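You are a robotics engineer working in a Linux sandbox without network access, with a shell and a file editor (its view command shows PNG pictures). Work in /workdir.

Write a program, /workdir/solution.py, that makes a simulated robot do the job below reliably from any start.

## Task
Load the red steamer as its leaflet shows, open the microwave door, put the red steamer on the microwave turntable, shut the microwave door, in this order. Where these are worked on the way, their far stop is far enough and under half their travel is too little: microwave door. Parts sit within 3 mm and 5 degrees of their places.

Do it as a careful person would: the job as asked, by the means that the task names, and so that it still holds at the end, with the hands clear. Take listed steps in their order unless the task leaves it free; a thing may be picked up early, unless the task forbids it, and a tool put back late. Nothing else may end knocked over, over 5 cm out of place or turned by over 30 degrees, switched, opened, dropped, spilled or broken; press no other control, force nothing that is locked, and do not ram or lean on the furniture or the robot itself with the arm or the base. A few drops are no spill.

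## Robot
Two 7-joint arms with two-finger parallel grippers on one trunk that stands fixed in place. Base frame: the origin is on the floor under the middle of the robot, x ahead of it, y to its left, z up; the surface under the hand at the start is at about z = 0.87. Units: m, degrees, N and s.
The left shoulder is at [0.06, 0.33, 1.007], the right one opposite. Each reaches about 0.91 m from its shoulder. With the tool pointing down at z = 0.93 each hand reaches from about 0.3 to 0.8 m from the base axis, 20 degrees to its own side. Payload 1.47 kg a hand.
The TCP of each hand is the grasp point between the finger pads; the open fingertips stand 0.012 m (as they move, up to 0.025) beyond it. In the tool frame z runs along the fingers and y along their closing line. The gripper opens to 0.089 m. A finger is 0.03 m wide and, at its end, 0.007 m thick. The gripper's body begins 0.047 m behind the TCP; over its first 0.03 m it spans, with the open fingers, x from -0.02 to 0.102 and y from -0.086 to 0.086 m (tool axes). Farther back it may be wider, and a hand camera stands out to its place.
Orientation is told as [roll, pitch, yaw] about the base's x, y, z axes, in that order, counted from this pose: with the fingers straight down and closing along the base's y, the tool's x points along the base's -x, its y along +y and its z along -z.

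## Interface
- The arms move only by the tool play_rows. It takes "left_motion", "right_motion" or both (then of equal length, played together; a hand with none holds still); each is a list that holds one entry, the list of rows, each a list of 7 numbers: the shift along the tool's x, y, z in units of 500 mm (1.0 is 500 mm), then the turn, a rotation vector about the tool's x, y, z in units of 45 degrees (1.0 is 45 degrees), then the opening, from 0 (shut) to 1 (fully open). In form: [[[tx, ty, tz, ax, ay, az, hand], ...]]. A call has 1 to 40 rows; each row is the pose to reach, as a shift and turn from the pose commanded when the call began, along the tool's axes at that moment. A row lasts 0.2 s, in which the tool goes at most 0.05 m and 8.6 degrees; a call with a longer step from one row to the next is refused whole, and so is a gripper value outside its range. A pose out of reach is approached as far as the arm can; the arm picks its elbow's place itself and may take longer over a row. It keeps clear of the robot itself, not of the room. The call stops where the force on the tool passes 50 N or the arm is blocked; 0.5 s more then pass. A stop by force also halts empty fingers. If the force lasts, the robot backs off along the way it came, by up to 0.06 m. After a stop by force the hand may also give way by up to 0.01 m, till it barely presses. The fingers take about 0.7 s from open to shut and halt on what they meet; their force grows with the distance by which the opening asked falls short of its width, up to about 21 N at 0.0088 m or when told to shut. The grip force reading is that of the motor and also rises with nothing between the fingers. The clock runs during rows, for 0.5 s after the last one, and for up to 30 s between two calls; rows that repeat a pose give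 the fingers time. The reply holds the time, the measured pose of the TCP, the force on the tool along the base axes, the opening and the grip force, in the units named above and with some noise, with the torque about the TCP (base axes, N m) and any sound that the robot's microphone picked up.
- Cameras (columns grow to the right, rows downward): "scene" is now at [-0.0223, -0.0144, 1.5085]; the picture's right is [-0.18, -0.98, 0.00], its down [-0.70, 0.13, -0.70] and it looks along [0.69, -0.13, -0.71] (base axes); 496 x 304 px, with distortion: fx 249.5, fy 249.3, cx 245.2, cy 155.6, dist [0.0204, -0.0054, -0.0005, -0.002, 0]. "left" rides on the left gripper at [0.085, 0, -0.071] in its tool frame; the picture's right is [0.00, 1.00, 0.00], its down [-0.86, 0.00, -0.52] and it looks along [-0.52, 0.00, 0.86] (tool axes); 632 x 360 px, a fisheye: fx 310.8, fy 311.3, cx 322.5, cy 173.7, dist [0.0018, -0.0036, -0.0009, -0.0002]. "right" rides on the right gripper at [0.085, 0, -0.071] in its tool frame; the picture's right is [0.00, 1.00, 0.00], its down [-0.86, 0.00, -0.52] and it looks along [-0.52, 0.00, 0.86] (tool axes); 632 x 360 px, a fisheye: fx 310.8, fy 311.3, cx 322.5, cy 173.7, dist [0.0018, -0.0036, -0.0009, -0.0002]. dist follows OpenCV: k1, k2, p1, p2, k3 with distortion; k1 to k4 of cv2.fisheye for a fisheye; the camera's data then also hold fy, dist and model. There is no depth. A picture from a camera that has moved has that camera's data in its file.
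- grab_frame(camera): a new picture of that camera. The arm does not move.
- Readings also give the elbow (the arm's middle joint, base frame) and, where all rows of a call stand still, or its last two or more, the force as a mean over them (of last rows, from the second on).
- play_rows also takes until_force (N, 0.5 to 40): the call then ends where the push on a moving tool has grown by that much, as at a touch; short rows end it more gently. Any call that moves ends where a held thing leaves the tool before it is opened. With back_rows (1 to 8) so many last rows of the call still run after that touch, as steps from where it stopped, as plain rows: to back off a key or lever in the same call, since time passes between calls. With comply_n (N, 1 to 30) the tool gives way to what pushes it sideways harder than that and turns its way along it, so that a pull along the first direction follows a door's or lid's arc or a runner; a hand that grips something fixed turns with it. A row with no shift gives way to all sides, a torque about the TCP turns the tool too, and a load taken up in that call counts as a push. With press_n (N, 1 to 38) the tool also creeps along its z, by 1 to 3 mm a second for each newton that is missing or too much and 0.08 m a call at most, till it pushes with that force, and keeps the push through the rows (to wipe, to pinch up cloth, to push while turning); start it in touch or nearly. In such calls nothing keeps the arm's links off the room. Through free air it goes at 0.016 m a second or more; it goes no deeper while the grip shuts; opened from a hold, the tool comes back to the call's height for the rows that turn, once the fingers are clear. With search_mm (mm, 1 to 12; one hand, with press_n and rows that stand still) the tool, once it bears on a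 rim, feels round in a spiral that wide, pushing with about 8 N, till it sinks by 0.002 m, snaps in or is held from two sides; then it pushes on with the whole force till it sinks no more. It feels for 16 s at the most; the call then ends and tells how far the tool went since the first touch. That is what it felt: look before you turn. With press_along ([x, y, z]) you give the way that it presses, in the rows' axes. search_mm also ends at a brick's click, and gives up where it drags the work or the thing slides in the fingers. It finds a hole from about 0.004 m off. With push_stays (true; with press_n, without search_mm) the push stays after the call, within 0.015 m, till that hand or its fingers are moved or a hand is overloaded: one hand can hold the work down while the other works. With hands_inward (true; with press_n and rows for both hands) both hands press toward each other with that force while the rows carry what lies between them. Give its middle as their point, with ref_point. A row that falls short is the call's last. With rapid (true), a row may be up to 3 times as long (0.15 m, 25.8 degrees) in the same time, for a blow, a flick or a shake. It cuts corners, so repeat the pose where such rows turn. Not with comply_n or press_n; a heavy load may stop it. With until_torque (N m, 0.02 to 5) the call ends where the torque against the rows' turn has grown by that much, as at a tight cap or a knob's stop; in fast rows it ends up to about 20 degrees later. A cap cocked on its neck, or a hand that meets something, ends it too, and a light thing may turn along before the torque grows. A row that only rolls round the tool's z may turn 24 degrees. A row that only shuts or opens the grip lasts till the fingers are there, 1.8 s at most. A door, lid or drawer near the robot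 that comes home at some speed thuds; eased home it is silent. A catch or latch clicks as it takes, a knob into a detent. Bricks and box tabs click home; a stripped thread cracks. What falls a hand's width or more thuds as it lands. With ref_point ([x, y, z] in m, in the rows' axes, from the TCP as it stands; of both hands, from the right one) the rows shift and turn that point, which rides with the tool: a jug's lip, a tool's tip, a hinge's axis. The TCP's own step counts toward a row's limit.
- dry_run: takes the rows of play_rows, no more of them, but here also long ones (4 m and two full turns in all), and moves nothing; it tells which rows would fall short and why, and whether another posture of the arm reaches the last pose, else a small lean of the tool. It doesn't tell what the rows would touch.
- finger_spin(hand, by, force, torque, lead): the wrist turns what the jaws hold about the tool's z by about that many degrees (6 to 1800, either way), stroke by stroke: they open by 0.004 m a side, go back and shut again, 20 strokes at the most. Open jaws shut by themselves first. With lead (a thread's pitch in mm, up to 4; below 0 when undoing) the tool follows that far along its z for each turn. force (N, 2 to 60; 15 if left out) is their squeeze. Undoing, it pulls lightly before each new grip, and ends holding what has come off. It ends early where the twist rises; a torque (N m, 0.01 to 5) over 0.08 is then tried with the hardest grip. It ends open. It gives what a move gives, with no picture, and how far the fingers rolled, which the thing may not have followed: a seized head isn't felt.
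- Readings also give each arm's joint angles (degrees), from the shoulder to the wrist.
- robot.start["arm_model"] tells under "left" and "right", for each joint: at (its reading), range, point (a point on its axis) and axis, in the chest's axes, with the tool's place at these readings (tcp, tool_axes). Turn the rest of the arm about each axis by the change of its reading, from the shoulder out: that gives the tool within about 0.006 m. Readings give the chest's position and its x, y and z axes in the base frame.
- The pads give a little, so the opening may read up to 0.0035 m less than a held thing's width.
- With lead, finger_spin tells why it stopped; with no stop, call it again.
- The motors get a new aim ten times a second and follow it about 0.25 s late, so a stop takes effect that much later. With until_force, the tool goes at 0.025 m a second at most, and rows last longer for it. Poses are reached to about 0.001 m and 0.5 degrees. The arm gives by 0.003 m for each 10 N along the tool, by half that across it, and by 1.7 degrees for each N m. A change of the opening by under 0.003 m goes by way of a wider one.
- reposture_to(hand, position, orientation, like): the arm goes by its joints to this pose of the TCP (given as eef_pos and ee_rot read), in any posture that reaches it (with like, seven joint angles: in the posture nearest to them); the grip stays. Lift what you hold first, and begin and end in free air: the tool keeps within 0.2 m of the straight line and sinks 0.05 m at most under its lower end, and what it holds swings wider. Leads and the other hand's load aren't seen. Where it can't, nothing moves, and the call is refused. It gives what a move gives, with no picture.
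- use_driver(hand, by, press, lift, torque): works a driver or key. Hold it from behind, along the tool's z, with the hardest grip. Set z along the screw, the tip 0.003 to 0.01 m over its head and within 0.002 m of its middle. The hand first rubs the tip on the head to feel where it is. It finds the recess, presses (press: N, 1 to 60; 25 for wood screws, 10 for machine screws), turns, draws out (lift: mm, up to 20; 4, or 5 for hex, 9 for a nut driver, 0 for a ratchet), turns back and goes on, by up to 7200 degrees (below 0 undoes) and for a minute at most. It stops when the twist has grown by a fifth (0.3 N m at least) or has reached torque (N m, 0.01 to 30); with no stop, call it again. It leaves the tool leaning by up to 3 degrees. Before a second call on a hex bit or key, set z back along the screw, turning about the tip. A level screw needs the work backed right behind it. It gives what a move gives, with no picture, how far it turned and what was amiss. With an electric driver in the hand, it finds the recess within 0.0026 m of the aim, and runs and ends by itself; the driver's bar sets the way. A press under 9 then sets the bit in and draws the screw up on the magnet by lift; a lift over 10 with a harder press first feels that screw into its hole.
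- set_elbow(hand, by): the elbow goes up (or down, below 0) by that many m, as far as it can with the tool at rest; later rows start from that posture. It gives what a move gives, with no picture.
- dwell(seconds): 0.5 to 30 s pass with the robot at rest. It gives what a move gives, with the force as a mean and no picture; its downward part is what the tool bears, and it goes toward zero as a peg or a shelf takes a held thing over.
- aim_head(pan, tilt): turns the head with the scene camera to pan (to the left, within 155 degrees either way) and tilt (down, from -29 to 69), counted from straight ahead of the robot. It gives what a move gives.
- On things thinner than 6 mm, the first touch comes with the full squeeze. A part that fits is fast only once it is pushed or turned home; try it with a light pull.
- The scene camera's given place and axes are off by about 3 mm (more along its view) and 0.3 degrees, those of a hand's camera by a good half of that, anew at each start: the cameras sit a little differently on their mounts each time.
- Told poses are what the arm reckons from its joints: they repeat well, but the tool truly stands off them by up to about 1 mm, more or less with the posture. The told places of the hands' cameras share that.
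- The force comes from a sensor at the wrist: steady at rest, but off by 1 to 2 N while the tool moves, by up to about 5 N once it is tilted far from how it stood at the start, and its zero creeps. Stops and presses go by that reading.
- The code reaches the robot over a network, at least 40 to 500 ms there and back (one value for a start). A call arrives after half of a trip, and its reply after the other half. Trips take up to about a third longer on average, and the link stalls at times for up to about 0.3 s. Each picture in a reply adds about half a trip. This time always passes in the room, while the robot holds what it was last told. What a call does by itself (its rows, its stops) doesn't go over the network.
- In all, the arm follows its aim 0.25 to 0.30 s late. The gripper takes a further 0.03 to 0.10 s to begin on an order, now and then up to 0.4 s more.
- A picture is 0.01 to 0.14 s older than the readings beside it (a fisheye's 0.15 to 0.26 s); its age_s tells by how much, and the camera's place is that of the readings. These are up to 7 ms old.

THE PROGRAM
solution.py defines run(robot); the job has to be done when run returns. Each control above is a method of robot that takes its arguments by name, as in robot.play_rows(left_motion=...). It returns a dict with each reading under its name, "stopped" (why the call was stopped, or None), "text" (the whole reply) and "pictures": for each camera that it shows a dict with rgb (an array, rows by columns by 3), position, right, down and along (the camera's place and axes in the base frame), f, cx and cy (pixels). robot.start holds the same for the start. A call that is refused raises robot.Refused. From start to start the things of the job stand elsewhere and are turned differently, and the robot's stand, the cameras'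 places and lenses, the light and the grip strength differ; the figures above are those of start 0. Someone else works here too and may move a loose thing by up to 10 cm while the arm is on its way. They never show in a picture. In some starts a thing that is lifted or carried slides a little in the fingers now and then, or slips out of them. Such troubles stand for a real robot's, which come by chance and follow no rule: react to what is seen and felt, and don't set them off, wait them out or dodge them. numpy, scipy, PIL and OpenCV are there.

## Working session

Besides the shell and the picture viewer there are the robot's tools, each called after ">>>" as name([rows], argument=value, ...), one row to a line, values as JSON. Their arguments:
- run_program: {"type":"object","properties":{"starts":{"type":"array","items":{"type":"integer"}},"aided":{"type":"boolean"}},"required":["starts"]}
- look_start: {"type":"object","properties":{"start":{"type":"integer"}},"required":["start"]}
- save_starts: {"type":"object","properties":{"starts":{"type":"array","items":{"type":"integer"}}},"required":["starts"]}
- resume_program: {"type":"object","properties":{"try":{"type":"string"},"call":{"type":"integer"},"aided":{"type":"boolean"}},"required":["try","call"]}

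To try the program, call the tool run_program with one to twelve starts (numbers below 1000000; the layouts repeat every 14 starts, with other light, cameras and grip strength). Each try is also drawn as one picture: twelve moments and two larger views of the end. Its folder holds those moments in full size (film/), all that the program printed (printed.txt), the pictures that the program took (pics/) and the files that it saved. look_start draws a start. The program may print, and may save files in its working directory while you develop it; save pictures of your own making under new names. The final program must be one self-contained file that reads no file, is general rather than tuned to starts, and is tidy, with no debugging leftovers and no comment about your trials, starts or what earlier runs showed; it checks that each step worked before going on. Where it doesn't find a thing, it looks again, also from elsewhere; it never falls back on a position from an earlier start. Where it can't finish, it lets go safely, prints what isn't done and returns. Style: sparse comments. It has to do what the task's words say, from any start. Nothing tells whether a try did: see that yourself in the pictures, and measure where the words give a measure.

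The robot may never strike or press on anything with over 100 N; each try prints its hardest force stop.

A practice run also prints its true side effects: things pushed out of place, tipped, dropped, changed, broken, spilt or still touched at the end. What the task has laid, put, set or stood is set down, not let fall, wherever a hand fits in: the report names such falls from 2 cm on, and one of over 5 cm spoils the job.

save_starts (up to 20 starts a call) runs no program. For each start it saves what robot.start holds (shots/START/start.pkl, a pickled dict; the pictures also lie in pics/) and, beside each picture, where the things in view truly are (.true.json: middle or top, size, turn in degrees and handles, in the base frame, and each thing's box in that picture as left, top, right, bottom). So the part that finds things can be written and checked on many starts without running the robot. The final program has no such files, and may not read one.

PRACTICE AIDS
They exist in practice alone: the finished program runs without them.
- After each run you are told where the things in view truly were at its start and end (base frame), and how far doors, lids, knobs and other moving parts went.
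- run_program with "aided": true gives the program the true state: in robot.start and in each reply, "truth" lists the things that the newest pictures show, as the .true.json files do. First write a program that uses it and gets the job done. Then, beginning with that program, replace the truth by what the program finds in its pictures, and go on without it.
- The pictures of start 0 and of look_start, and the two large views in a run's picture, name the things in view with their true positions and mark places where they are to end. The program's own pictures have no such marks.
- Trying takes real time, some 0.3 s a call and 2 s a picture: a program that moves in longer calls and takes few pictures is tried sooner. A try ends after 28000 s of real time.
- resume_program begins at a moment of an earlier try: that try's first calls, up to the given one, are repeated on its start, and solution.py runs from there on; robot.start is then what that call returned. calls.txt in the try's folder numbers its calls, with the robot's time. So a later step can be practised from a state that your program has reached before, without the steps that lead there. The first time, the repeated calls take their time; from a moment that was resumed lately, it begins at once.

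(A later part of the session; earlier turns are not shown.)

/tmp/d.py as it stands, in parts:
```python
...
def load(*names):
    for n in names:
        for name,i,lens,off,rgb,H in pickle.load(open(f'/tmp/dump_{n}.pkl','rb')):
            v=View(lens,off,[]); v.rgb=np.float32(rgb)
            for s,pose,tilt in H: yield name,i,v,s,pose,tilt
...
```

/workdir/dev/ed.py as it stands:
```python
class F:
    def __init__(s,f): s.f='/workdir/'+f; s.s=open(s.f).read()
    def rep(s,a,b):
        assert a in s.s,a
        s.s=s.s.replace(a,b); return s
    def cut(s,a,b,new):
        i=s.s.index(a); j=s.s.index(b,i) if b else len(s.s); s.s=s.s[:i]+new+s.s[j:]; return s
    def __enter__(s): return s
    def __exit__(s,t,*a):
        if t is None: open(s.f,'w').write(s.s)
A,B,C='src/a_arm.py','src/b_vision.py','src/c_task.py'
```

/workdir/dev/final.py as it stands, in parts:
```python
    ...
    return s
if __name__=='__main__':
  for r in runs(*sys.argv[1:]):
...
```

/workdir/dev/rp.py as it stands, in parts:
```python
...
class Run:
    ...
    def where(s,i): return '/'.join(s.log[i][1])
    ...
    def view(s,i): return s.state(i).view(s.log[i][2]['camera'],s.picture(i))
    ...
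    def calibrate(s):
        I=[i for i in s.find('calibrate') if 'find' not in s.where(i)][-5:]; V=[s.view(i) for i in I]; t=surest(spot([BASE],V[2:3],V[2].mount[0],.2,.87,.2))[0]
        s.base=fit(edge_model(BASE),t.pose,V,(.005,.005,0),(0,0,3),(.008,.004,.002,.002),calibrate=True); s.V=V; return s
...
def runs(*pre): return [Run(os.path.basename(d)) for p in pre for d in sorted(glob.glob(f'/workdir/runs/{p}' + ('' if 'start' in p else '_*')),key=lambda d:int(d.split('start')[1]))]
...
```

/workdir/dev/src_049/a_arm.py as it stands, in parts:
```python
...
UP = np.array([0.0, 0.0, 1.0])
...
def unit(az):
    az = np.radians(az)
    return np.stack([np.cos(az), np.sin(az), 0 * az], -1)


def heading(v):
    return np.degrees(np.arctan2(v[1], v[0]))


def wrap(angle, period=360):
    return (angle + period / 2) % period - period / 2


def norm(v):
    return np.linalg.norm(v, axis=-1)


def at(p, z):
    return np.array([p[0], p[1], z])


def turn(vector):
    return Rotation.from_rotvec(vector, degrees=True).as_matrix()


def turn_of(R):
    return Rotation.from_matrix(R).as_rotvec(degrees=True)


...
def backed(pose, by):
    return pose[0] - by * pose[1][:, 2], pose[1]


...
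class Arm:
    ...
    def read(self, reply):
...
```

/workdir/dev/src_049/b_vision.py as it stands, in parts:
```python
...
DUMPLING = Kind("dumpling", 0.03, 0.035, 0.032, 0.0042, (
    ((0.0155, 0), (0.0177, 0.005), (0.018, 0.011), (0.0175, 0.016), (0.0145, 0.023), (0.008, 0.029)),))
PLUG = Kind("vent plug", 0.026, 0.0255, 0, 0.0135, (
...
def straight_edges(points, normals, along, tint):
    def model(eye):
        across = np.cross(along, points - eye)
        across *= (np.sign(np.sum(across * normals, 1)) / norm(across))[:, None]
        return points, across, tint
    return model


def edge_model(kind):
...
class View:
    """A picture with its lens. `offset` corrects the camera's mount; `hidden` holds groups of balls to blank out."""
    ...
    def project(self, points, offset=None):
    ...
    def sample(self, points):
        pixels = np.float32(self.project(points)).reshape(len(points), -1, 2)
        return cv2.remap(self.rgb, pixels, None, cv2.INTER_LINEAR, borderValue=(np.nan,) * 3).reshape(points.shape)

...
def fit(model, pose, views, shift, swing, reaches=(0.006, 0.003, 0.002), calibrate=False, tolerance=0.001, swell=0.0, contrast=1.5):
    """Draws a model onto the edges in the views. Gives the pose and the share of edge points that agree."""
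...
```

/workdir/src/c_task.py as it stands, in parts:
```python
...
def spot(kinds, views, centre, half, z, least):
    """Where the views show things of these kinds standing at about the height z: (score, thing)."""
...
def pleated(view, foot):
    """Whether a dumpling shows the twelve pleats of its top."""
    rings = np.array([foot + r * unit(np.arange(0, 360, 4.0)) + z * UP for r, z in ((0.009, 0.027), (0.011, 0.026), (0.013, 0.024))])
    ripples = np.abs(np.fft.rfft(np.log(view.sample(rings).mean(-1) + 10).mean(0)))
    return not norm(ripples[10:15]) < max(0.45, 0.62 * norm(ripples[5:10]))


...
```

>>> run_program(starts=[211,213,216,217,220], aided=true)

```text
start 211: the program ran to its end; ended at 359 s after 230 calls; force stops 0; side effects: steamer dumpling0 on the floor; picture: runs/055_start211/film.png
truly, at the start (base frame, m): red steamer middle [0.343, -0.339, 0.885], turned -88.0 degrees; green steamer basket middle [0.347, -0.526, 0.899], turned -92.0 degrees; corn piece middle [0.489, -0.245, 0.89], turned 23.0 degrees; corn piece middle [0.625, -0.258, 0.89], turned -32.0 degrees; corn piece middle [0.624, -0.381, 0.89], turned -40.0 degrees; corn piece middle [0.668, -0.476, 0.886], turned -90.0 degrees; white steamer basket middle [0.342, -0.696, 0.899], turned -92.0 degrees; dumpling middle [0.555, -0.234, 0.889], turned -90.0 degrees; dumpling middle [0.555, -0.295, 0.889], turned -90.0 degrees; dumpling middle [0.734, -0.308, 0.885], turned -170.0 degrees; dumpling middle [0.555, -0.417, 0.889], turned -90.0 degrees; red steamer lid middle [0.337, -0.866, 0.888], turned -92.0 degrees; white vent plug middle [0.485, -0.314, 0.887], turned 17.0 degrees; microwave door middle [0.638, 0.154, 1.039], turned to 0.0 degrees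 (shut 0.0, open 100.0); one key middle [0.615, -0.066, 1.076], slid to -0.0 (shut 0.0, open 0.001); power level key middle [0.615, -0.08, 1.096], slid to -0.0 (shut 0.0, open 0.001)
truly, at the end (base frame, m): red steamer middle [0.343, -0.339, 0.885], turned -88.0 degrees; green steamer basket middle [0.347, -0.526, 0.899], turned -92.0 degrees; corn piece middle [0.489, -0.245, 0.89], turned 23.0 degrees; corn piece middle [0.625, -0.258, 0.89], turned -32.0 degrees; corn piece middle [0.624, -0.381, 0.89], turned -40.0 degrees; corn piece middle [0.668, -0.476, 0.886], turned -90.0 degrees; white steamer basket middle [0.342, -0.696, 0.899], turned -92.0 degrees; dumpling middle [0.414, -0.108, 0.015], turned -143.0 degrees; dumpling middle [0.524, -0.298, 0.889], turned -137.0 degrees; dumpling middle [0.734, -0.308, 0.885], turned -170.0 degrees; dumpling middle [0.335, -0.72, 0.903], turned -104.0 degrees; red steamer lid middle [0.337, -0.866, 0.888], turned -92.0 degrees; white vent plug middle [0.485, -0.314, 0.887], turned 17.0 degrees; microwave door middle [0.638, 0.154, 1.039], turned to 0.0 degrees (shut 0.0, open 100.0); long steamer tray middle [0.342, -0.696, 0.875], turned -92.0 degrees; mug middle [0.545, -0.68, 0.917], turned 160.0 degrees
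truly, parts that move: microwave door turns from 0 (shut) to 100 (open) degrees: 0 at the start, 0 to 0 on the way, 0 at the end; one key slides from 0 (shut) to 1 (open) mm: -0 at the start, -0 to -0 on the way, -0 at the end; power level key slides from 0 (shut) to 1 (open) mm: -0 at the start, -0 to -0 on the way, -0 at the end; reheat key slides from 0 (shut) to 1 (open) mm: -0 at the start, -0 to -0 on the way, -0 at the end; hot drink key slides from 0 (shut) to 1 (open) mm: -0 at the start, -0 to -0 on the way, -0 at the end; oats key slides from 0 (shut) to 1 (open) mm: -0 at the start, -0 to -0 on the way, -0 at the end; steam veg key slides from 0 (shut) to 1 (open) mm: -0 at the start, -0 to -0 on the way, -0 at the end; melt key slides from 0 (shut) to 1 (open) mm: -0 at the start, -0 to -0 on the way, -0 at the end

start 213: the program ran to its end; ended at 404 s after 245 calls; force stops 0; side effects: steamer dumpling0 on the floor; steamer dumpling2 broken; picture: runs/055_start213/film.png
truly, at the start (base frame, m): red steamer middle [0.298, -0.242, 0.885], turned -90.0 degrees; green steamer basket middle [0.314, -0.483, 0.899], turned -90.0 degrees; corn piece middle [0.611, -0.127, 0.89], turned -94.0 degrees; corn piece middle [0.607, -0.187, 0.89], turned -94.0 degrees; corn piece middle [0.543, -0.209, 0.89], turned -110.0 degrees; corn piece middle [0.702, -0.366, 0.886], turned -165.0 degrees; white steamer basket middle [0.315, -0.653, 0.899], turned -90.0 degrees; dumpling middle [0.551, -0.123, 0.889], turned -94.0 degrees; dumpling middle [0.726, -0.266, 0.885], turned -170.0 degrees; dumpling middle [0.701, -0.167, 0.885], turned 106.0 degrees; dumpling middle [0.601, -0.297, 0.889], turned -41.0 degrees; red steamer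 lid middle [0.316, -0.823, 0.888], turned -90.0 degrees; white vent plug middle [0.476, -0.112, 0.887], turned 168.0 degrees; microwave door middle [0.638, 0.254, 1.039], turned to 0.0 degrees (shut 0.0, open 100.0); power level key middle [0.615, 0.02, 1.096], slid to -0.0 (shut 0.0, open 0.001); one key middle [0.615, 0.034, 1.076], slid to -0.0 (shut 0.0, open 0.001)
truly, at the end (base frame, m): red steamer middle [0.298, -0.242, 0.885], turned -90.0 degrees; green steamer basket middle [0.314, -0.483, 0.899], turned -90.0 degrees; corn piece middle [0.611, -0.127, 0.89], turned -94.0 degrees; corn piece middle [0.607, -0.188, 0.89], turned -94.0 degrees; corn piece middle [0.543, -0.209, 0.89], turned -110.0 degrees; corn piece middle [0.702, -0.366, 0.886], turned -165.0 degrees; white steamer basket middle [0.315, -0.653, 0.899], turned -90.0 degrees; dumpling middle [0.022, 0.304, 0.015], turned 143.0 degrees; dumpling middle [0.726, -0.266, 0.885], turned -170.0 degrees; dumpling middle [0.705, -0.12, 0.885], turned 48.0 degrees; dumpling middle [0.312, -0.668, 0.899], turned 48.0 degrees; red steamer lid middle [0.316, -0.823, 0.888], turned -90.0 degrees; white vent plug middle [0.476, -0.112, 0.887], turned 168.0 degrees; microwave door middle [0.638, 0.254, 1.039], turned to 0.0 degrees (shut 0.0, open 100.0); microwave turntable top [0.792, 0.257, 0.948], turned -90.0 degrees; long steamer tray middle [0.315, -0.653, 0.875], turned -90.0 degrees
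truly, parts that move: microwave door turns from 0 (shut) to 100 (open) degrees: 0 at the start, 0 to 0 on the way, 0 at the end; power level key slides from 0 (shut) to 1 (open) mm: -0 at the start, -0 to -0 on the way, -0 at the end; one key slides from 0 (shut) to 1 (open) mm: -0 at the start, -0 to -0 on the way, -0 at the end; reheat key slides from 0 (shut) to 1 (open) mm: -0 at the start, -0 to -0 on the way, -0 at the end; hot drink key slides from 0 (shut) to 1 (open) mm: -0 at the start, -0 to -0 on the way, -0 at the end; oats key slides from 0 (shut) to 1 (open) mm: -0 at the start, -0 to -0 on the way, -0 at the end; baked potato key slides from 0 (shut) to 1 (open) mm: -0 at the start, -0 to -0 on the way, -0 at the end; soup key slides from 0 (shut) to 1 (open) mm: -0 at the start, -0 to -0 on the way, -0 at the end

start 216: the program ran to its end; ended at 566 s after 322 calls; force stops 0; side effects: steamer dumpling0 broken; steamer dumpling1 broken; steamer dumpling2 broken; picture: runs/055_start216/film.png
truly, at the start (base frame, m): red steamer middle [0.321, -0.249, 0.885], turned -91.0 degrees; green steamer basket middle [0.303, -0.44, 0.899], turned -86.0 degrees; corn piece middle [0.493, -0.123, 0.89], turned 126.0 degrees; corn piece middle [0.743, -0.26, 0.886], turned 169.0 degrees; corn piece middle [0.495, -0.322, 0.89], turned 12.0 degrees; corn piece middle [0.615, -0.317, 0.89], turned -90.0 degrees; white steamer basket middle [0.299, -0.598, 0.899], turned 93.0 degrees; dumpling middle [0.555, -0.133, 0.889], turned -90.0 degrees; dumpling middle [0.705, -0.187, 0.885], turned -10.0 degrees; dumpling middle [0.575, -0.222, 0.889], turned 18.0 degrees; dumpling middle [0.555, -0.316, 0.889], turned -90.0 degrees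; red steamer lid middle [0.323, -0.78, 0.888], turned -86.0 degrees; white vent plug middle [0.63, -0.142, 0.887], turned -48.0 degrees; microwave door middle [0.638, 0.254, 1.039], turned to 0.0 degrees (shut 0.0, open 100.0); power level key middle [0.615, 0.02, 1.096], slid to -0.0 (shut 0.0, open 0.001); one key middle [0.615, 0.034, 1.076], slid to -0.0 (shut 0.0, open 0.001)
truly, at the end (base frame, m): red steamer middle [0.321, -0.249, 0.885], turned -91.0 degrees; green steamer basket middle [0.302, -0.441, 0.899], turned -86.0 degrees; corn piece middle [0.493, -0.123, 0.89], turned 126.0 degrees; corn piece middle [0.743, -0.26, 0.886], turned 169.0 degrees; corn piece middle [0.495, -0.322, 0.89], turned 12.0 degrees; corn piece middle [0.615, -0.316, 0.89], turned -90.0 degrees; white steamer basket middle [0.303, -0.598, 0.899], turned 89.0 degrees; dumpling middle [0.31, -0.589, 0.9], turned -61.0 degrees; dumpling middle [0.454, 0.057, 0.885], turned 70.0 degrees; dumpling middle [0.554, -0.168, 0.89], turned 161.0 degrees; dumpling middle [0.555, -0.316, 0.889], turned -90.0 degrees; red steamer lid middle [0.323, -0.78, 0.888], turned -86.0 degrees; white vent plug middle [0.63, -0.142, 0.887], turned -48.0 degrees; microwave door middle [0.638, 0.254, 1.039], turned to 0.0 degrees (shut 0.0, open 100.0); long steamer tray middle [0.312, -0.61, 0.875], turned -86.0 degrees; mug middle [0.545, -0.58, 0.917], turned 160.0 degrees
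truly, parts that move: microwave door turns from 0 (shut) to 100 (open) degrees: 0 at the start, 0 to 0 on the way, 0 at the end; power level key slides from 0 (shut) to 1 (open) mm: -0 at the start, -0 to -0 on the way, -0 at the end; one key slides from 0 (shut) to 1 (open) mm: -0 at the start, -0 to -0 on the way, -0 at the end; reheat key slides from 0 (shut) to 1 (open) mm: -0 at the start, -0 to -0 on the way, -0 at the end; hot drink key slides from 0 (shut) to 1 (open) mm: -0 at the start, -0 to -0 on the way, -0 at the end; oats key slides from 0 (shut) to 1 (open) mm: -0 at the start, -0 to -0 on the way, -0 at the end; steam veg key slides from 0 (shut) to 1 (open) mm: -0 at the start, -0 to -0 on the way, -0 at the end; melt key slides from 0 (shut) to 1 (open) mm: -0 at the start, -0 to -0 on the way, -0 at the end

start 217: the program ran to its end; ended at 576 s after 298 calls; force stops 0; side effects: none; picture: runs/055_start217/film.png
truly, at the start (base frame, m): red steamer middle [0.355, -0.241, 0.885], turned -91.0 degrees; green steamer basket middle [0.363, -0.424, 0.899], turned -89.0 degrees; corn piece middle [0.732, -0.201, 0.886], turned 77.0 degrees; corn piece middle [0.681, -0.125, 0.89], turned -165.0 degrees; corn piece middle [0.792, -0.087, 0.886], turned -46.0 degrees; corn piece middle [0.742, -0.33, 0.886], turned -175.0 degrees; white steamer basket middle [0.367, -0.594, 0.899], turned -89.0 degrees; dumpling middle [0.56, -0.103, 0.889], turned 66.0 degrees; dumpling middle [0.751, -0.269, 0.885], turned 106.0 degrees; dumpling middle [0.571, -0.192, 0.889], turned 50.0 degrees; dumpling middle [0.605, -0.267, 0.889], turned -90.0 degrees; red steamer lid middle [0.371, -0.764, 0.888], turned -89.0 degrees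; white vent plug middle [0.5, -0.266, 0.883], turned 63.0 degrees; microwave door middle [0.688, 0.304, 1.039], turned to 0.0 degrees (shut 0.0, open 100.0); power level key middle [0.665, 0.07, 1.096], slid to -0.0 (shut 0.0, open 0.001); reheat key middle [0.664, 0.033, 1.094], slid to -0.0 (shut 0.0, open 0.001)
truly, at the end (base frame, m): red steamer middle [0.393, -0.167, 0.885], turned -91.0 degrees; green steamer basket middle [0.363, -0.423, 0.899], turned -88.0 degrees; corn piece middle [0.732, -0.201, 0.886], turned 77.0 degrees; corn piece middle [0.681, -0.125, 0.89], turned -165.0 degrees; corn piece middle [0.792, -0.087, 0.886], turned -46.0 degrees; corn piece middle [0.742, -0.33, 0.886], turned -175.0 degrees; white steamer basket middle [0.454, -0.611, 0.907], turned -60.0 degrees; dumpling middle [0.537, -0.097, 0.889], turned 26.0 degrees; dumpling middle [0.466, -0.63, 0.906], turned 73.0 degrees; dumpling middle [0.552, 0.095, 0.887], turned 180.0 degrees; dumpling middle [0.605, -0.267, 0.889], turned -90.0 degrees; red steamer lid middle [0.371, -0.764, 0.888], turned -89.0 degrees; white vent plug middle [0.5, -0.266, 0.883], turned 63.0 degrees; microwave door middle [0.688, 0.304, 1.039], turned to 0.0 degrees (shut 0.0, open 100.0); mug middle [0.595, -0.53, 0.917], turned 160.0 degrees; long steamer tray middle [0.367, -0.594, 0.875], turned -89.0 degrees
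truly, parts that move: microwave door turns from 0 (shut) to 100 (open) degrees: 0 at the start, 0 to 0 on the way, 0 at the end; power level key slides from 0 (shut) to 1 (open) mm: -0 at the start, -0 to -0 on the way, -0 at the end; reheat key slides from 0 (shut) to 1 (open) mm: -0 at the start, -0 to -0 on the way, -0 at the end; hot drink key slides from 0 (shut) to 1 (open) mm: -0 at the start, -0 to -0 on the way, -0 at the end; steam veg key slides from 0 (shut) to 1 (open) mm: -0 at the start, -0 to -0 on the way, -0 at the end; oats key slides from 0 (shut) to 1 (open) mm: -0 at the start, -0 to -0 on the way, -0 at the end; add thirty seconds key slides from 0 (shut) to 1 (open) mm: -0 at the start, -0 to -0 on the way, -0 at the end; start key slides from 0 (shut) to 1 (open) mm: -0 at the start, -0 to -0 on the way, -0 at the end

start 220: the program ran to its end; ended at 545 s after 304 calls; force stops 0; side effects: none; picture: runs/055_start220/film.png
truly, at the start (base frame, m): red steamer middle [0.355, -0.295, 0.885], turned -3.0 degrees; green steamer basket middle [0.391, -0.502, 0.899], turned -92.0 degrees; corn piece middle [0.559, -0.124, 0.886], turned 126.0 degrees; corn piece middle [0.767, -0.254, 0.886], turned -126.0 degrees; corn piece middle [0.544, -0.368, 0.89], turned 156.0 degrees; corn piece middle [0.665, -0.367, 0.89], turned -90.0 degrees; white steamer basket middle [0.386, -0.672, 0.899], turned -92.0 degrees; dumpling middle [0.605, -0.184, 0.889], turned -90.0 degrees; dumpling middle [0.605, -0.245, 0.889], turned -90.0 degrees; dumpling middle [0.605, -0.306, 0.889], turned -90.0 degrees; dumpling middle [0.605, -0.367, 0.889], turned -90.0 degrees; red steamer lid middle [0.381, -0.842, 0.888], turned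 -92.0 degrees; white vent plug middle [0.535, -0.206, 0.887], turned -29.0 degrees; microwave door middle [0.688, 0.204, 1.039], turned to 0.0 degrees (shut 0.0, open 100.0); microwave turntable top [0.842, 0.207, 0.948], turned -90.0 degrees; power level key middle [0.665, -0.03, 1.096], slid to -0.0 (shut 0.0, open 0.001)
truly, at the end (base frame, m): red steamer middle [0.355, -0.295, 0.885], turned -3.0 degrees; green steamer basket middle [0.391, -0.502, 0.899], turned -92.0 degrees; corn piece middle [0.559, -0.124, 0.886], turned 126.0 degrees; corn piece middle [0.767, -0.254, 0.886], turned -126.0 degrees; corn piece middle [0.544, -0.368, 0.89], turned 156.0 degrees; corn piece middle [0.665, -0.367, 0.89], turned -90.0 degrees; white steamer basket middle [0.386, -0.672, 0.899], turned -92.0 degrees; dumpling middle [0.572, -0.032, 0.887], turned -97.0 degrees; dumpling middle [0.633, -0.252, 0.891], turned -52.0 degrees; dumpling middle [0.605, -0.306, 0.889], turned -90.0 degrees; dumpling middle [0.386, -0.653, 0.9], turned -7.0 degrees; red steamer lid middle [0.381, -0.842, 0.888], turned -92.0 degrees; white vent plug middle [0.535, -0.206, 0.887], turned -29.0 degrees; microwave door middle [0.688, 0.204, 1.039], turned to 0.0 degrees (shut 0.0, open 100.0); microwave turntable top [0.842, 0.207, 0.948], turned -90.0 degrees; long steamer tray middle [0.386, -0.672, 0.875], turned -92.0 degrees
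truly, parts that move: microwave door turns from 0 (shut) to 100 (open) degrees: 0 at the start, 0 to 0 on the way, 0 at the end; power level key slides from 0 (shut) to 1 (open) mm: -0 at the start, -0 to -0 on the way, -0 at the end; reheat key slides from 0 (shut) to 1 (open) mm: -0 at the start, -0 to -0 on the way, -0 at the end; hot drink key slides from 0 (shut) to 1 (open) mm: -0 at the start, -0 to -0 on the way, -0 at the end; steam veg key slides from 0 (shut) to 1 (open) mm: -0 at the start, -0 to -0 on the way, -0 at the end; oats key slides from 0 (shut) to 1 (open) mm: -0 at the start, -0 to -0 on the way, -0 at the end; add thirty seconds key slides from 0 (shut) to 1 (open) mm: -0 at the start, -0 to -0 on the way, -0 at the end; stop key slides from 0 (shut) to 1 (open) mm: -0 at the start, -0 to -0 on the way, -0 at the end
```

```bash
cd /workdir && export OMP_NUM_THREADS=1 && cat > dev/ds.py <<'E'
"""dataset of dumpling sightings -> /tmp/ds.pkl"""
exec(open('/workdir/dev/rp.py').read())
out=[]
for r in runs('055','054','036','037','034','039','040','044','048'):
    small=r.name[:3] in('055','054','036','037')
    try: r.calibrate()
    except Exception: pass
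    for i in r.pics:
        w=r.where(i)
        if r.log[i][2]['camera']!='right' or 'look' not in w or 'survey' in w or 'measure' in w or 'calibrate' in w: continue
        T=[t for t in r.log[i][3].get('truth',[]) if t['name']=='dumpling' and t['centre'][2]>.8]
        if not T: continue
        if not small and not ('fill' in w or 'add_plug/find' in w): continue
        v=None
        for t in T:
            c=A_(t['centre']); P=r.log[i][3]['pictures']['right']; d=c-P['position']
            aim=A_(P['position'])+A_(P['along'])*d[2]/P['along'][2]
            if norm(aim-c)>.1 or -d[2]>.26: continue
            if not small and c[2]<.9 and 'examine' not in w: continue
            v=v or r.view(i); u=v.project(c).round().astype(int); x0,y0=max(u[0]-70,0),max(u[1]-70,0)
            rgb=v.rgb[y0:u[1]+70,x0:u[0]+70]
            if rgb.size==0 or not np.isfinite(v.sample(c[None,None])).all(): continue
            pic=dict(v.lens,rgb=np.float16(rgb),cx=v.lens['cx']-x0,cy=v.lens['cy']-y0)
            out.append(dict(run=r.name,i=i,pic=pic,off=v.offset.copy(),c=c,tilt=t['tilt'],yaw=t['yaw'],d=norm(aim-c)))
pickle.dump(out,open('/tmp/ds.pkl','wb'))
import collections; print(len(out),sorted(collections.Counter(o['tilt'] for o in out).items()))
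E
python3 dev/ds.py
```

```text
1316 [(0, 1152), (3, 3), (11, 3), (22, 6), (72, 3), (90, 3), (92, 2), (93, 38), (95, 4), (97, 18), (114, 5), (115, 12), (118, 20), (126, 5), (131, 3), (132, 16), (145, 3), (147, 5), (148, 2), (151, 3), (152, 2), (158, 3), (169, 3), (180, 2)]
```

```bash
cd /workdir && export OMP_NUM_THREADS=1 && cat > dev/ds2.py <<'E'
exec(open('/workdir/dev/rp.py').read())
DS=pickle.load(open('/tmp/ds.pkl','rb'))
def V(o):
    v=View.__new__(View); p=o['pic']; v.lens,v.offset=p,o['off']; v.mount=np.array(p['position']),turn(turn_of(np.array([p['right'],p['down'],p['along']]).T)); v.rgb=np.float32(p['rgb']); return v
def Z(o): c=o['c'][2]; return .872 if c<.895 else .948 if c>.95 else .884
E
cat > /tmp/t5.py <<'E'
exec(open('/workdir/dev/ds2.py').read())
for o in DS:
    v=V(o); z=Z(o)
    H=[(s,t) for s,t in spot([DUMPLING],[v],o['c'],.035,z,.2) if norm((t.middle-o['c'])[:2])<.012]
    o['score']=H[0][0] if H else 0
    pose=H[0][1].pose if H else (at(o['c'],z),np.eye(3))
    o['up'],o['share']=fit(edge_model(DUMPLING),pose,[v],(.003,.003,0),0,(.003,.002),swell=.0002)
pickle.dump(DS,open('/tmp/ds.pkl','wb'))
U=[o for o in DS if o['tilt']<15]; T=[o for o in DS if o['tilt']>60]
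for S in U,T: print(len(S),np.percentile([o['score'] for o in S],[0,1,5,25,50,95]).round(2),np.percentile([o['share'] for o in S],[0,1,5,25,50,75,95,100]).round(2),np.mean([pleated(V(o),o['up'][0]) for o in S]))
E
python3 /tmp/t5.py; cat > /tmp/t6.py <<'E'
exec(open('/workdir/dev/ds2.py').read())
def feats(v,foot):
    rings=np.array([foot + r * unit(np.arange(0, 360, 4.0)) + z * UP for r, z in ((0.009, 0.027), (0.011, 0.026), (0.013, 0.024))])
    L=np.log(v.sample(rings).mean(-1)+10).mean(0); F=np.fft.fft(L); k=np.arange(90)
    a=np.fft.ifft(F*np.exp(-((k-12)/4.)**2))*2
    return norm(abs(F[10:15])),norm(abs(F[10:15]))/norm(abs(F[5:10])),np.median(abs(a))*100,abs(np.sum(a*a*np.exp(-24j*np.radians(k*4))))/np.sum(abs(a)**2),np.percentile(abs(a),25)*100
U=[o for o in DS if o['tilt']<15 and o['share']>.7]; T=[o for o in DS if o['tilt']>60]
X=[np.array([feats(V(o),o['up'][0])+(o['share'],) for o in S]) for S in (U,T)]
for x in X: print(np.isnan(x[:,0]).sum()); print(np.nanpercentile(x,[0,.5,2,10,50,90,98,100],axis=0).round(2).T)
import matplotlib; matplotlib.use('Agg'); import matplotlib.pyplot as P
f,ax=P.subplots(1,3,figsize=(15,5))
for a,(i,j) in zip(ax,((0,1),(2,3),(4,5))):
    for x,c in zip(X,'br'): a.plot(x[:,i],x[:,j],c+'.',ms=3)
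P.tight_layout(); P.savefig('/tmp/m.png',dpi=80)
E
python3 /tmp/t6.py
```

```text
1158 [0.   0.24 0.47 0.57 0.63 0.76] [0.21 0.75 0.93 0.98 1.   1.   1.   1.  ] 0.9974093264248705
152 [0.26 0.27 0.35 0.47 0.52 0.64] [0.48 0.51 0.64 0.7  0.77 0.84 0.95 1.  ] 0.1513157894736842
48
[[ 0.8   0.92  1.04  1.37  1.91  2.55  2.97  4.05]
 [ 0.7   0.9   1.08  1.49  3.03  6.33  9.73 15.45]
 [ 0.83  1.2   1.48  2.3   3.71  5.16  6.04  7.62]
 [ 0.13  0.19  0.27  0.48  0.86  0.96  0.98  0.99]
 [ 0.42  0.57  0.77  1.17  2.33  3.24  4.    5.19]
 [ 0.8   0.87  0.91  0.95  1.    1.    1.    1.  ]]
3
[[0.07 0.07 0.1  0.21 0.62 1.06 1.51 2.37]
 [0.13 0.15 0.17 0.27 0.44 0.73 1.08 1.44]
 [0.17 0.19 0.22 0.38 0.87 1.49 1.88 3.64]
 [0.03 0.06 0.08 0.19 0.49 0.75 0.86 0.93]
 [0.11 0.12 0.14 0.23 0.49 0.76 0.96 1.17]
 [0.48 0.48 0.55 0.65 0.77 0.89 0.96 1.  ]]Traceback (most recent call last):
  File "/tmp/t6.py", line 10, in <module>
    import matplotlib; matplotlib.use('Agg'); import matplotlib.pyplot as P
    ^^^^^^^^^^^^^^^^^
ModuleNotFoundError: No module named 'matplotlib'
```

```bash
cd /workdir && export OMP_NUM_THREADS=1 && cat > /tmp/t7.py <<'E'
exec(open('/workdir/dev/ds2.py').read())
out_=unit(np.arange(0,360,8.0))
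def rimmodel(r,z): return straight_edges(r*out_+z*UP,out_,np.cross(UP,out_),None)
disc=np.array([r*unit(np.arange(0,360,15.)) for r in (.004,.008,.0105,.012)])
def cands(o):
    v=V(o); mid=o['up'][0]+.016*UP; C=[]
    for tilt in (95,116,131,152,175):
        for az in range(0,360,30 if tilt<170 else 360):
            pose=backed((mid,turn(tilt*unit(az))),.015)
            pose,s=fit(edge_model(DUMPLING),pose,[v],(.003,.003,0),(0,0,12),(.003,.002),swell=.0002)
            s2=fit(edge_model(DUMPLING),pose,[v],0,0,(.002,),swell=.0002,tolerance=.0005)[1]
            eye=(v.mount[0]-pose[0])@pose[1]; face=-eye[2]/norm(eye)
            flat=np.log(v.sample(pose[0]+disc@pose[1].T).mean(-1)+10).std()
            rim=[fit(rimmodel(.0138,0),pose,[v],0,0,(.002,),contrast=c)[1] for c in (1.5,3)]
            C.append((tilt,heading(pose[1][:,2]),s,s2,face,flat,*rim,*(pose[0]+.015*pose[1][:,2]-o['c'])[:2]))
    return np.array(C)
T=[o for o in DS if o['tilt']>60]
from multiprocessing import Pool
with Pool(2) as p: C=p.map(cands,T)
pickle.dump(C,open('/tmp/cands.pkl','wb'))
for k in (0,10,20,40,90):
    print(T[k]['tilt']); c=C[k]; print(c[np.argsort(-c[:,2]-c[:,3])[:5]].round(3))
E
time python3 /tmp/t7.py
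```

```text
97
[[  95.      52.736    0.982    0.821    0.004    0.058    1.       1.      -0.001   -0.   ]
 [ 152.       1.017    0.814    0.695    0.863    0.319    0.267    0.178   -0.001   -0.003]
 [ 152.    -114.687    0.797    0.712    0.88     0.119    0.311    0.156   -0.004   -0.005]
 [ 175.     -88.665    0.81     0.69     0.997    0.102    0.4      0.333   -0.003   -0.003]
 [ 152.      39.643    0.797    0.695    0.859    0.354    0.444    0.178   -0.001   -0.001]]
147
[[131.    157.784   0.949   0.915   0.758   0.036   0.422   0.378  -0.      0.   ]
 [131.    167.567   0.949   0.898   0.767   0.043   0.422   0.311  -0.001  -0.001]
 [152.    168.283   0.931   0.914   0.951   0.032   0.644   0.578   0.001  -0.001]
 [152.    161.38    0.931   0.897   0.947   0.033   0.644   0.6     0.001  -0.   ]
 [116.    155.486   0.931   0.845   0.553   0.047   0.356   0.311  -0.001   0.   ]]
93
[[  95.      -6.659    0.946    0.821    0.007    0.257    1.       1.       0.      -0.   ]
 [ 152.     -90.197    0.847    0.746    0.867    0.186    0.378    0.267   -0.002   -0.002]
 [ 152.    -147.314    0.814    0.763    0.875    0.169    0.378    0.311   -0.004   -0.001]
 [ 152.    -119.2      0.814    0.763    0.871    0.18     0.6      0.422   -0.004   -0.002]
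 [ 152.       0.504    0.831    0.712    0.861    0.272    0.444    0.044   -0.       0.   ]]
93
[[  95.     -83.259    1.       0.839    0.013    0.067    0.756    0.756    0.001    0.   ]
 [ 152.     -86.221    0.932    0.797    0.864    0.35     0.556    0.267    0.       0.001]
 [ 152.     -62.65     0.932    0.763    0.864    0.364    0.489    0.222    0.001    0.001]
 [ 131.     -90.001    0.932    0.746    0.61     0.422    0.489    0.178    0.       0.   ]
 [ 152.    -147.129    0.881    0.797    0.867    0.273    0.422    0.311   -0.002    0.002]]
132
[[116.      8.186   1.      0.914   0.545   0.018   0.467   0.289  -0.001  -0.001]
 [131.      8.882   1.      0.814   0.751   0.021   0.756   0.644  -0.001  -0.001]
 [116.     18.335   1.      0.81    0.556   0.014   0.444   0.222  -0.001  -0.   ]
 [152.     11.076   1.      0.81    0.943   0.05    0.356   0.289  -0.002  -0.001]
 [152.     18.708   1.      0.81    0.947   0.047   0.333   0.289  -0.002  -0.001]]
real	1m3.299s
user	1m42.175s
sys	0m0.264s
```

```bash
cd /workdir && export OMP_NUM_THREADS=1 && cat > /tmp/t8.py <<'E'
exec(open('/workdir/dev/ds2.py').read())
T=[o for o in DS if o['tilt']>60]; C=pickle.load(open('/tmp/cands.pkl','rb'))
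def score(c,a,b,d,e): return a*c[:,2]+b*c[:,3]+d*c[:,6]-e*np.nan_to_num(c[:,5],nan=.1)*np.clip(c[:,4]/.4,0,1)
key=lambda o:(o['run'],tuple(o['c']),o['tilt'])
G={}
for o,c in zip(T,C):
    c=c[abs(c[:,0]-o['tilt'])<25]; s=score(c,1,.5,.5,1); G.setdefault(key(o),[]).append(c[s.argmax(),1])
G={k:min(v,key=lambda a:sum(abs(wrap(a-b)) for b in v)) for k,v in G.items()}
pickle.dump(G,open('/tmp/G.pkl','wb'))
ax=lambda t,a:np.sin(np.radians(t))*unit(a)+np.cos(np.radians(t))*UP
for w in [(1,0,0,0),(1,0,.3,0),(1,0,.6,0),(1,0,1,0),(1,0,0,1),(1,0,0,2),(1,0,.3,1),(1,0,.6,1),(1,0,.6,2),(1,.5,.5,1),(1,1,1,0)]:
    E=[]
    for o,c in zip(T,C):
        b=c[score(c,*w).argmax()]; E.append(np.degrees(np.arccos(np.clip(ax(b[0],b[1])@ax(o['tilt'],G[key(o)]),-1,1))))
    E=np.array(E); near=np.array([o['d']<.06 for o in T]); print(w,(E>20).sum(),(E>35).sum(),(E[near]>20).sum(),(E[near]>35).sum(),near.sum())
E
python3 /tmp/t8.py
```

```text
(1, 0, 0, 0) 72 58 44 32 114
(1, 0, 0.3, 0) 56 51 31 28 114
(1, 0, 0.6, 0) 57 52 30 27 114
(1, 0, 1, 0) 62 56 35 32 114
(1, 0, 0, 1) 46 34 23 14 114
(1, 0, 0, 2) 56 38 33 16 114
(1, 0, 0.3, 1) 41 38 20 17 114
(1, 0, 0.6, 1) 46 41 23 19 114
(1, 0, 0.6, 2) 48 42 24 18 114
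(1, 0.5, 0.5, 1) 38 35 17 15 114
(1, 1, 1, 0) 52 48 29 26 114
```

```bash
cd /workdir && export OMP_NUM_THREADS=1 && cat > /tmp/t9.py <<'E'
exec(open('/tmp/t8.py').read().split('for w in')[0])
ims=[]
for n,(o,c) in enumerate(zip(T,C)):
    b=c[score(c,1,.5,.5,1).argmax()]; e=np.degrees(np.arccos(np.clip(ax(b[0],b[1])@ax(o['tilt'],G[key(o)]),-1,1)))
    if e>25:
        v=V(o); u=v.project(o['c']); M=np.array([[1.9,0,80-u[0]*1.9],[0,1.9,80-u[1]*1.9]]); im=np.uint8(np.clip(cv2.warpAffine(np.nan_to_num(v.rgb),M,(160,160),flags=cv2.INTER_CUBIC),0,255))
        for a,col in ((ax(b[0],b[1]),(255,0,0)),(ax(o['tilt'],G[key(o)]),(0,255,0))): cv2.circle(im,tuple(np.int32((v.project(o['c']-.015*a)-u)*1.9+80).tolist()),2,col,-1)
        cv2.putText(im,f"{n} {o['tilt']}>{b[0]:.0f}",(2,12),0,.42,(255,255,0),1); ims.append(im)
while len(ims)%9: ims.append(0*ims[0])
cv2.imwrite('/tmp/m.png',np.vstack([np.hstack(ims[k:k+9]) for k in range(0,len(ims),9)])[...,::-1])
E
python3 /tmp/t9.py
```

```text
(no output)
```

View /tmp/m.png

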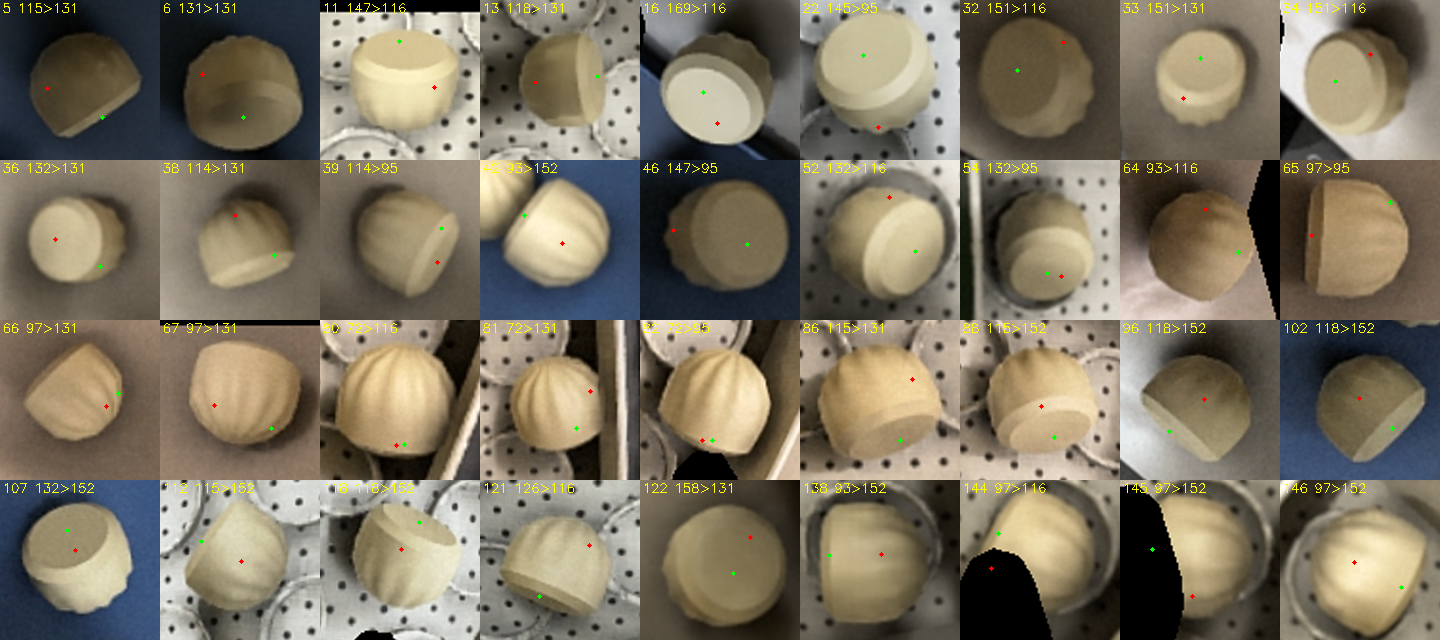

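```bash
cd /workdir && export OMP_NUM_THREADS=1 && cat > /tmp/t10.py <<'E'
exec(open('/tmp/t8.py').read().split('for w in')[0])
acc=[]
for n,(o,c) in enumerate(zip(T,C)):
    b=c[score(c,1,.5,.5,1).argmax()]
    if b[0]==95 and abs(o['tilt']-95)<4 and o['d']<.02 and b[2]>.93 and o['c'][2]<.895:
        v=V(o); a=ax(o['tilt'],b[1]); mid=o['c']+[b[8],b[9],0]; side=np.cross(UP,a); side/=norm(side)
        g=mid+(np.arange(-5,36,.1)[:,None,None]-15)*a/1000+np.arange(-22,22,.1)[None,:,None]*side/1000
        L=cv2.GaussianBlur(np.log(v.sample(g)+10),(0,0),2); gx,gy=np.gradient(L,axis=(0,1)); m=np.sqrt((gx**2+gy**2).sum(-1)); m=np.nan_to_num(m); acc.append(np.clip(m/np.percentile(m,97),0,1))
m=np.mean(acc,0); m=(m+m[:,::-1])/2; print(len(acc))
for z in (1,2,3,4,5,8,11,14,16,18,20,22,24,26,28): row=m[int((z+5)*10),220:]; print(z,row.argmax()/10,end='; ')
print()
for r in (0,3,6,9,12): col=m[:,220+r*10]; print(r,col[:70].argmax()/10-5,col[70:130].argmax()/10+2,col[250:].argmax()/10+20,end='; ')
E
python3 /tmp/t10.py
```

```text
21
1 15.5; 2 16.6; 3 17.5; 4 17.7; 5 17.9; 8 18.2; 11 18.3; 14 18.3; 16 17.9; 18 17.6; 20 17.2; 22 16.0; 24 14.4; 26 12.8; 28 9.7; 
0 -0.7999999999999998 4.3 31.1; 3 -0.9000000000000004 4.3 30.8; 6 -0.7000000000000002 4.1 29.9; 9 -0.7000000000000002 3.4 28.3; 12 -0.5 3.1 26.7; 
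```

```bash
cd /workdir && export OMP_NUM_THREADS=1 && python3 - <<'E'
exec(open('/workdir/dev/ed.py').read())
with F(B) as f:
    f.rep("((0.0155, 0), (0.0177, 0.005), (0.018, 0.011), (0.0175, 0.016), (0.0145, 0.023), (0.008, 0.029)),))","((0.0138, 0), (0.0174, 0.003), (0.018, 0.011), (0.017, 0.02), (0.0125, 0.026), (0.006, 0.0295)),))")
E
cat > /tmp/t7.py <<'E'
exec(open('/workdir/dev/ds2.py').read())
out_=unit(np.arange(0,360,8.0))
prof=np.array([(0,0),*DUMPLING.solids[0],(0,.03)])
P,N,Ar=[],[],[]
for a,b in zip(prof,prof[1:]):
    L=norm(b-a); k=int(L/.0012)+1; d=(b-a)/L
    for s in (np.arange(k)+.5)/k:
        r,z=a+s*(b-a); P.append(r*out_+z*UP); N.append(d[1]*out_-d[0]*UP); Ar.append(np.full(len(out_),r*L/k))
P,N,Ar=map(np.concatenate,(P,N,Ar))
def shade(v,pose):
    eye=(v.mount[0]-pose[0])@pose[1]; c=np.sum((eye-P)*N,1)/norm(eye-P); I=np.log(v.sample((pose[0]+P@pose[1].T)[None])[0].mean(-1)+10)
    ok=(c>.35)&np.isfinite(I); w=(c*Ar)[ok]; w/=w.sum(); n=N[ok]; res=[]
    for X in (np.c_[np.ones(len(n)),n],np.c_[n,(n[:,:,None]*n[:,None]).reshape(-1,9)]):
        e=I[ok]-X@np.linalg.lstsq(X*np.sqrt(w)[:,None],I[ok]*np.sqrt(w),rcond=1e-6)[0]; res.append(w@abs(e))
    return res
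def oriented(v,pose,r,z,facing):
    eye=(v.mount[0]-pose[0])@pose[1]; X,n,_=straight_edges(r*out_+z*UP,out_,np.cross(UP,out_),None)(eye)
    ok=np.sum((eye-X)*(facing[0]*out_-facing[1]*UP),1)>.2*norm(eye)
    if ok.sum()<5: return 0,0
    u=v.project(pose[0]+X[ok]@pose[1].T); d=v.project(pose[0]+(X+1e-4*n)[ok]@pose[1].T)-u; a=2*np.arctan2(d[:,1],d[:,0])
    f=cv2.remap(v.field,np.float32(u)[None],None,cv2.INTER_LINEAR)[0]
    return np.mean(f[:,0]*np.cos(a)+f[:,1]*np.sin(a)),ok.mean()
def cands(o):
    v=V(o); mid=o['up'][0]+.016*UP; C=[]
    gy,gx=np.gradient(cv2.GaussianBlur(np.log(v.rgb.mean(-1)+10),(5,5),.8)); pw=gx*gx+gy*gy
    v.field=cv2.GaussianBlur(np.float32(np.nan_to_num(np.dstack([gx*gx-gy*gy,2*gx*gy])/(pw+2e-4)[...,None])),(0,0),1)
    for tilt in (95,116,131,152,175):
        for az in range(0,360,30 if tilt<170 else 360):
            pose=backed((mid,turn(tilt*unit(az))),.015)
            pose,s=fit(edge_model(DUMPLING),pose,[v],(.003,.003,0),(0,0,12),(.003,.002),swell=.0002)
            s2=fit(edge_model(DUMPLING),pose,[v],0,0,(.002,),swell=.0002,tolerance=.0005)[1]
            C.append((tilt,heading(pose[1][:,2]),s,s2,*shade(v,pose),*oriented(v,pose,.0138,0,(0,1)),*oriented(v,pose,.0174,.003,(.64,.77))))
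    return np.array(C)
T=[o for o in DS if o['tilt']>60]
if __name__=='__main__':
  from multiprocessing import Pool
  with Pool(2) as p: C=p.map(cands,T)
  pickle.dump(C,open('/tmp/cands.pkl','wb'))
E
python3 /tmp/t7.py; cat > /tmp/t8.py <<'E'
exec(open('/workdir/dev/ds2.py').read())
T=[o for o in DS if o['tilt']>60]; C=pickle.load(open('/tmp/cands.pkl','rb'))
def score(c,a,b,d,e,f=0,g=0): return a*c[:,2]+b*c[:,3]-d*np.log(c[:,4])-e*np.log(c[:,5])+f*c[:,6]*c[:,7]+g*c[:,8]*c[:,9]
key=lambda o:(o['run'],tuple(o['c']),o['tilt'])
G={}; BEST=(1,.5,.1,.2)
for o,c in zip(T,C):
    c=c[abs(c[:,0]-o['tilt'])<25]; s=score(c,*BEST); G.setdefault(key(o),[]).append(c[s.argmax(),1])
G={k:min(v,key=lambda a:sum(abs(wrap(a-b)) for b in v)) for k,v in G.items()}
ax=lambda t,a:np.sin(np.radians(t))*unit(a)+np.cos(np.radians(t))*UP
for w in [(1,0,0,0),(1,1,0,0),(0,0,1,0),(0,0,0,1),(1,0,.3,0),(1,0,0,.3),(1,0,.6,0),(1,0,0,.6),(0,1,0,.6),(0,1,.6,0),BEST,(1,0,0,0,.3),(1,0,0,0,.3,.3),(1,0,0,.3,.2,.2),(1,1,0,.5,.3,.3)]:
    E=[]
    for o,c in zip(T,C):
        b=c[score(c,*w).argmax()]; E.append(np.degrees(np.arccos(np.clip(ax(b[0],b[1])@ax(o['tilt'],G[key(o)]),-1,1))))
    E=np.array(E); near=np.array([o['d']<.06 for o in T]); print(w,(E>25).sum(),(E>40).sum(),(E[near]>25).sum(),(E[near]>40).sum(),near.sum())
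E
python3 /tmp/t8.py
```

```text
(1, 0, 0, 0) 40 30 19 15 114
(1, 1, 0, 0) 35 30 15 13 114
(0, 0, 1, 0) 49 43 32 30 114
(0, 0, 0, 1) 57 52 36 34 114
(1, 0, 0.3, 0) 30 24 12 10 114
(1, 0, 0, 0.3) 32 30 14 13 114
(1, 0, 0.6, 0) 33 28 15 13 114
(1, 0, 0, 0.6) 37 35 18 18 114
(0, 1, 0, 0.6) 37 34 19 18 114
(0, 1, 0.6, 0) 31 28 15 14 114
(1, 0.5, 0.1, 0.2) 31 27 13 13 114
(1, 0, 0, 0, 0.3) 66 59 42 39 114
(1, 0, 0, 0, 0.3, 0.3) 92 88 63 61 114
(1, 0, 0, 0.3, 0.2, 0.2) 27 22 11 8 114
(1, 1, 0, 0.5, 0.3, 0.3) 27 24 11 9 114
```

```bash
cd /workdir && export OMP_NUM_THREADS=1 && sed -i 's/C.append((tilt,heading(pose\[1\]\[:,2\]),s,s2,\(.*\)))$/C.append((tilt,heading(pose[1][:,2]),s,s2,\1,*pose[0]))/; s/(0,0,12),(.003,.002),swell/(0,0,12),(.005,.003,.002),swell/' /tmp/t7.py && python3 /tmp/t7.py && sed -i 's/BEST=(1,.5,.1,.2)/BEST=(1,0,.3,0)/' /tmp/t8.py && python3 /tmp/t8.py && cat > /tmp/t9.py <<'E'
exec(open('/tmp/t8.py').read().split('for w in')[0])
ims=[]
for n,(o,c) in enumerate(zip(T,C)):
    b=c[score(c,*BEST).argmax()]; e=np.degrees(np.arccos(np.clip(ax(b[0],b[1])@ax(o['tilt'],G[key(o)]),-1,1)))
    g=c[np.argmax([ax(x[0],x[1])@ax(o['tilt'],G[key(o)]) for x in c])]
    if e>25:
        v=V(o); u=v.project(o['c']); M=np.array([[1.9,0,80-u[0]*1.9],[0,1.9,80-u[1]*1.9]]); im=np.uint8(np.clip(cv2.warpAffine(np.nan_to_num(v.rgb),M,(160,160),flags=cv2.INTER_CUBIC),0,255))
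        for x,col in ((b,(255,0,0)),(g,(0,255,0))):
            for p in v.project(x[-3:]+.0138*unit(np.arange(0,360,15.))@turn(x[0]*unit(x[1]+90)).T): cv2.circle(im,tuple(np.int32((p-u)*1.9+80.5).tolist()),0,col,-1)
        cv2.putText(im,f"{n} {o['tilt']}>{b[0]:.0f} {b[2]:.2f} {g[2]:.2f}",(2,12),0,.38,(255,255,0),1); ims.append(im)
while len(ims)%9: ims.append(0*ims[0])
cv2.imwrite('/tmp/m.png',np.vstack([np.hstack(ims[k:k+9]) for k in range(0,len(ims),9)])[...,::-1])
E
python3 /tmp/t9.py
```

```text
(1, 0, 0, 0) 21 12 11 7 114
(1, 1, 0, 0) 20 13 11 7 114
(0, 0, 1, 0) 37 35 24 22 114
(0, 0, 0, 1) 49 47 34 32 114
(1, 0, 0.3, 0) 17 12 9 6 114
(1, 0, 0, 0.3) 17 16 10 9 114
(1, 0, 0.6, 0) 18 17 11 10 114
(1, 0, 0, 0.6) 24 24 15 15 114
(0, 1, 0, 0.6) 22 21 13 12 114
(0, 1, 0.6, 0) 17 17 11 11 114
(1, 0, 0.3, 0) 17 12 9 6 114
(1, 0, 0, 0, 0.3) 51 46 37 32 114
(1, 0, 0, 0, 0.3, 0.3) 82 78 59 56 114
(1, 0, 0, 0.3, 0.2, 0.2) 13 12 6 5 114
(1, 1, 0, 0.5, 0.3, 0.3) 13 11 7 5 114
```

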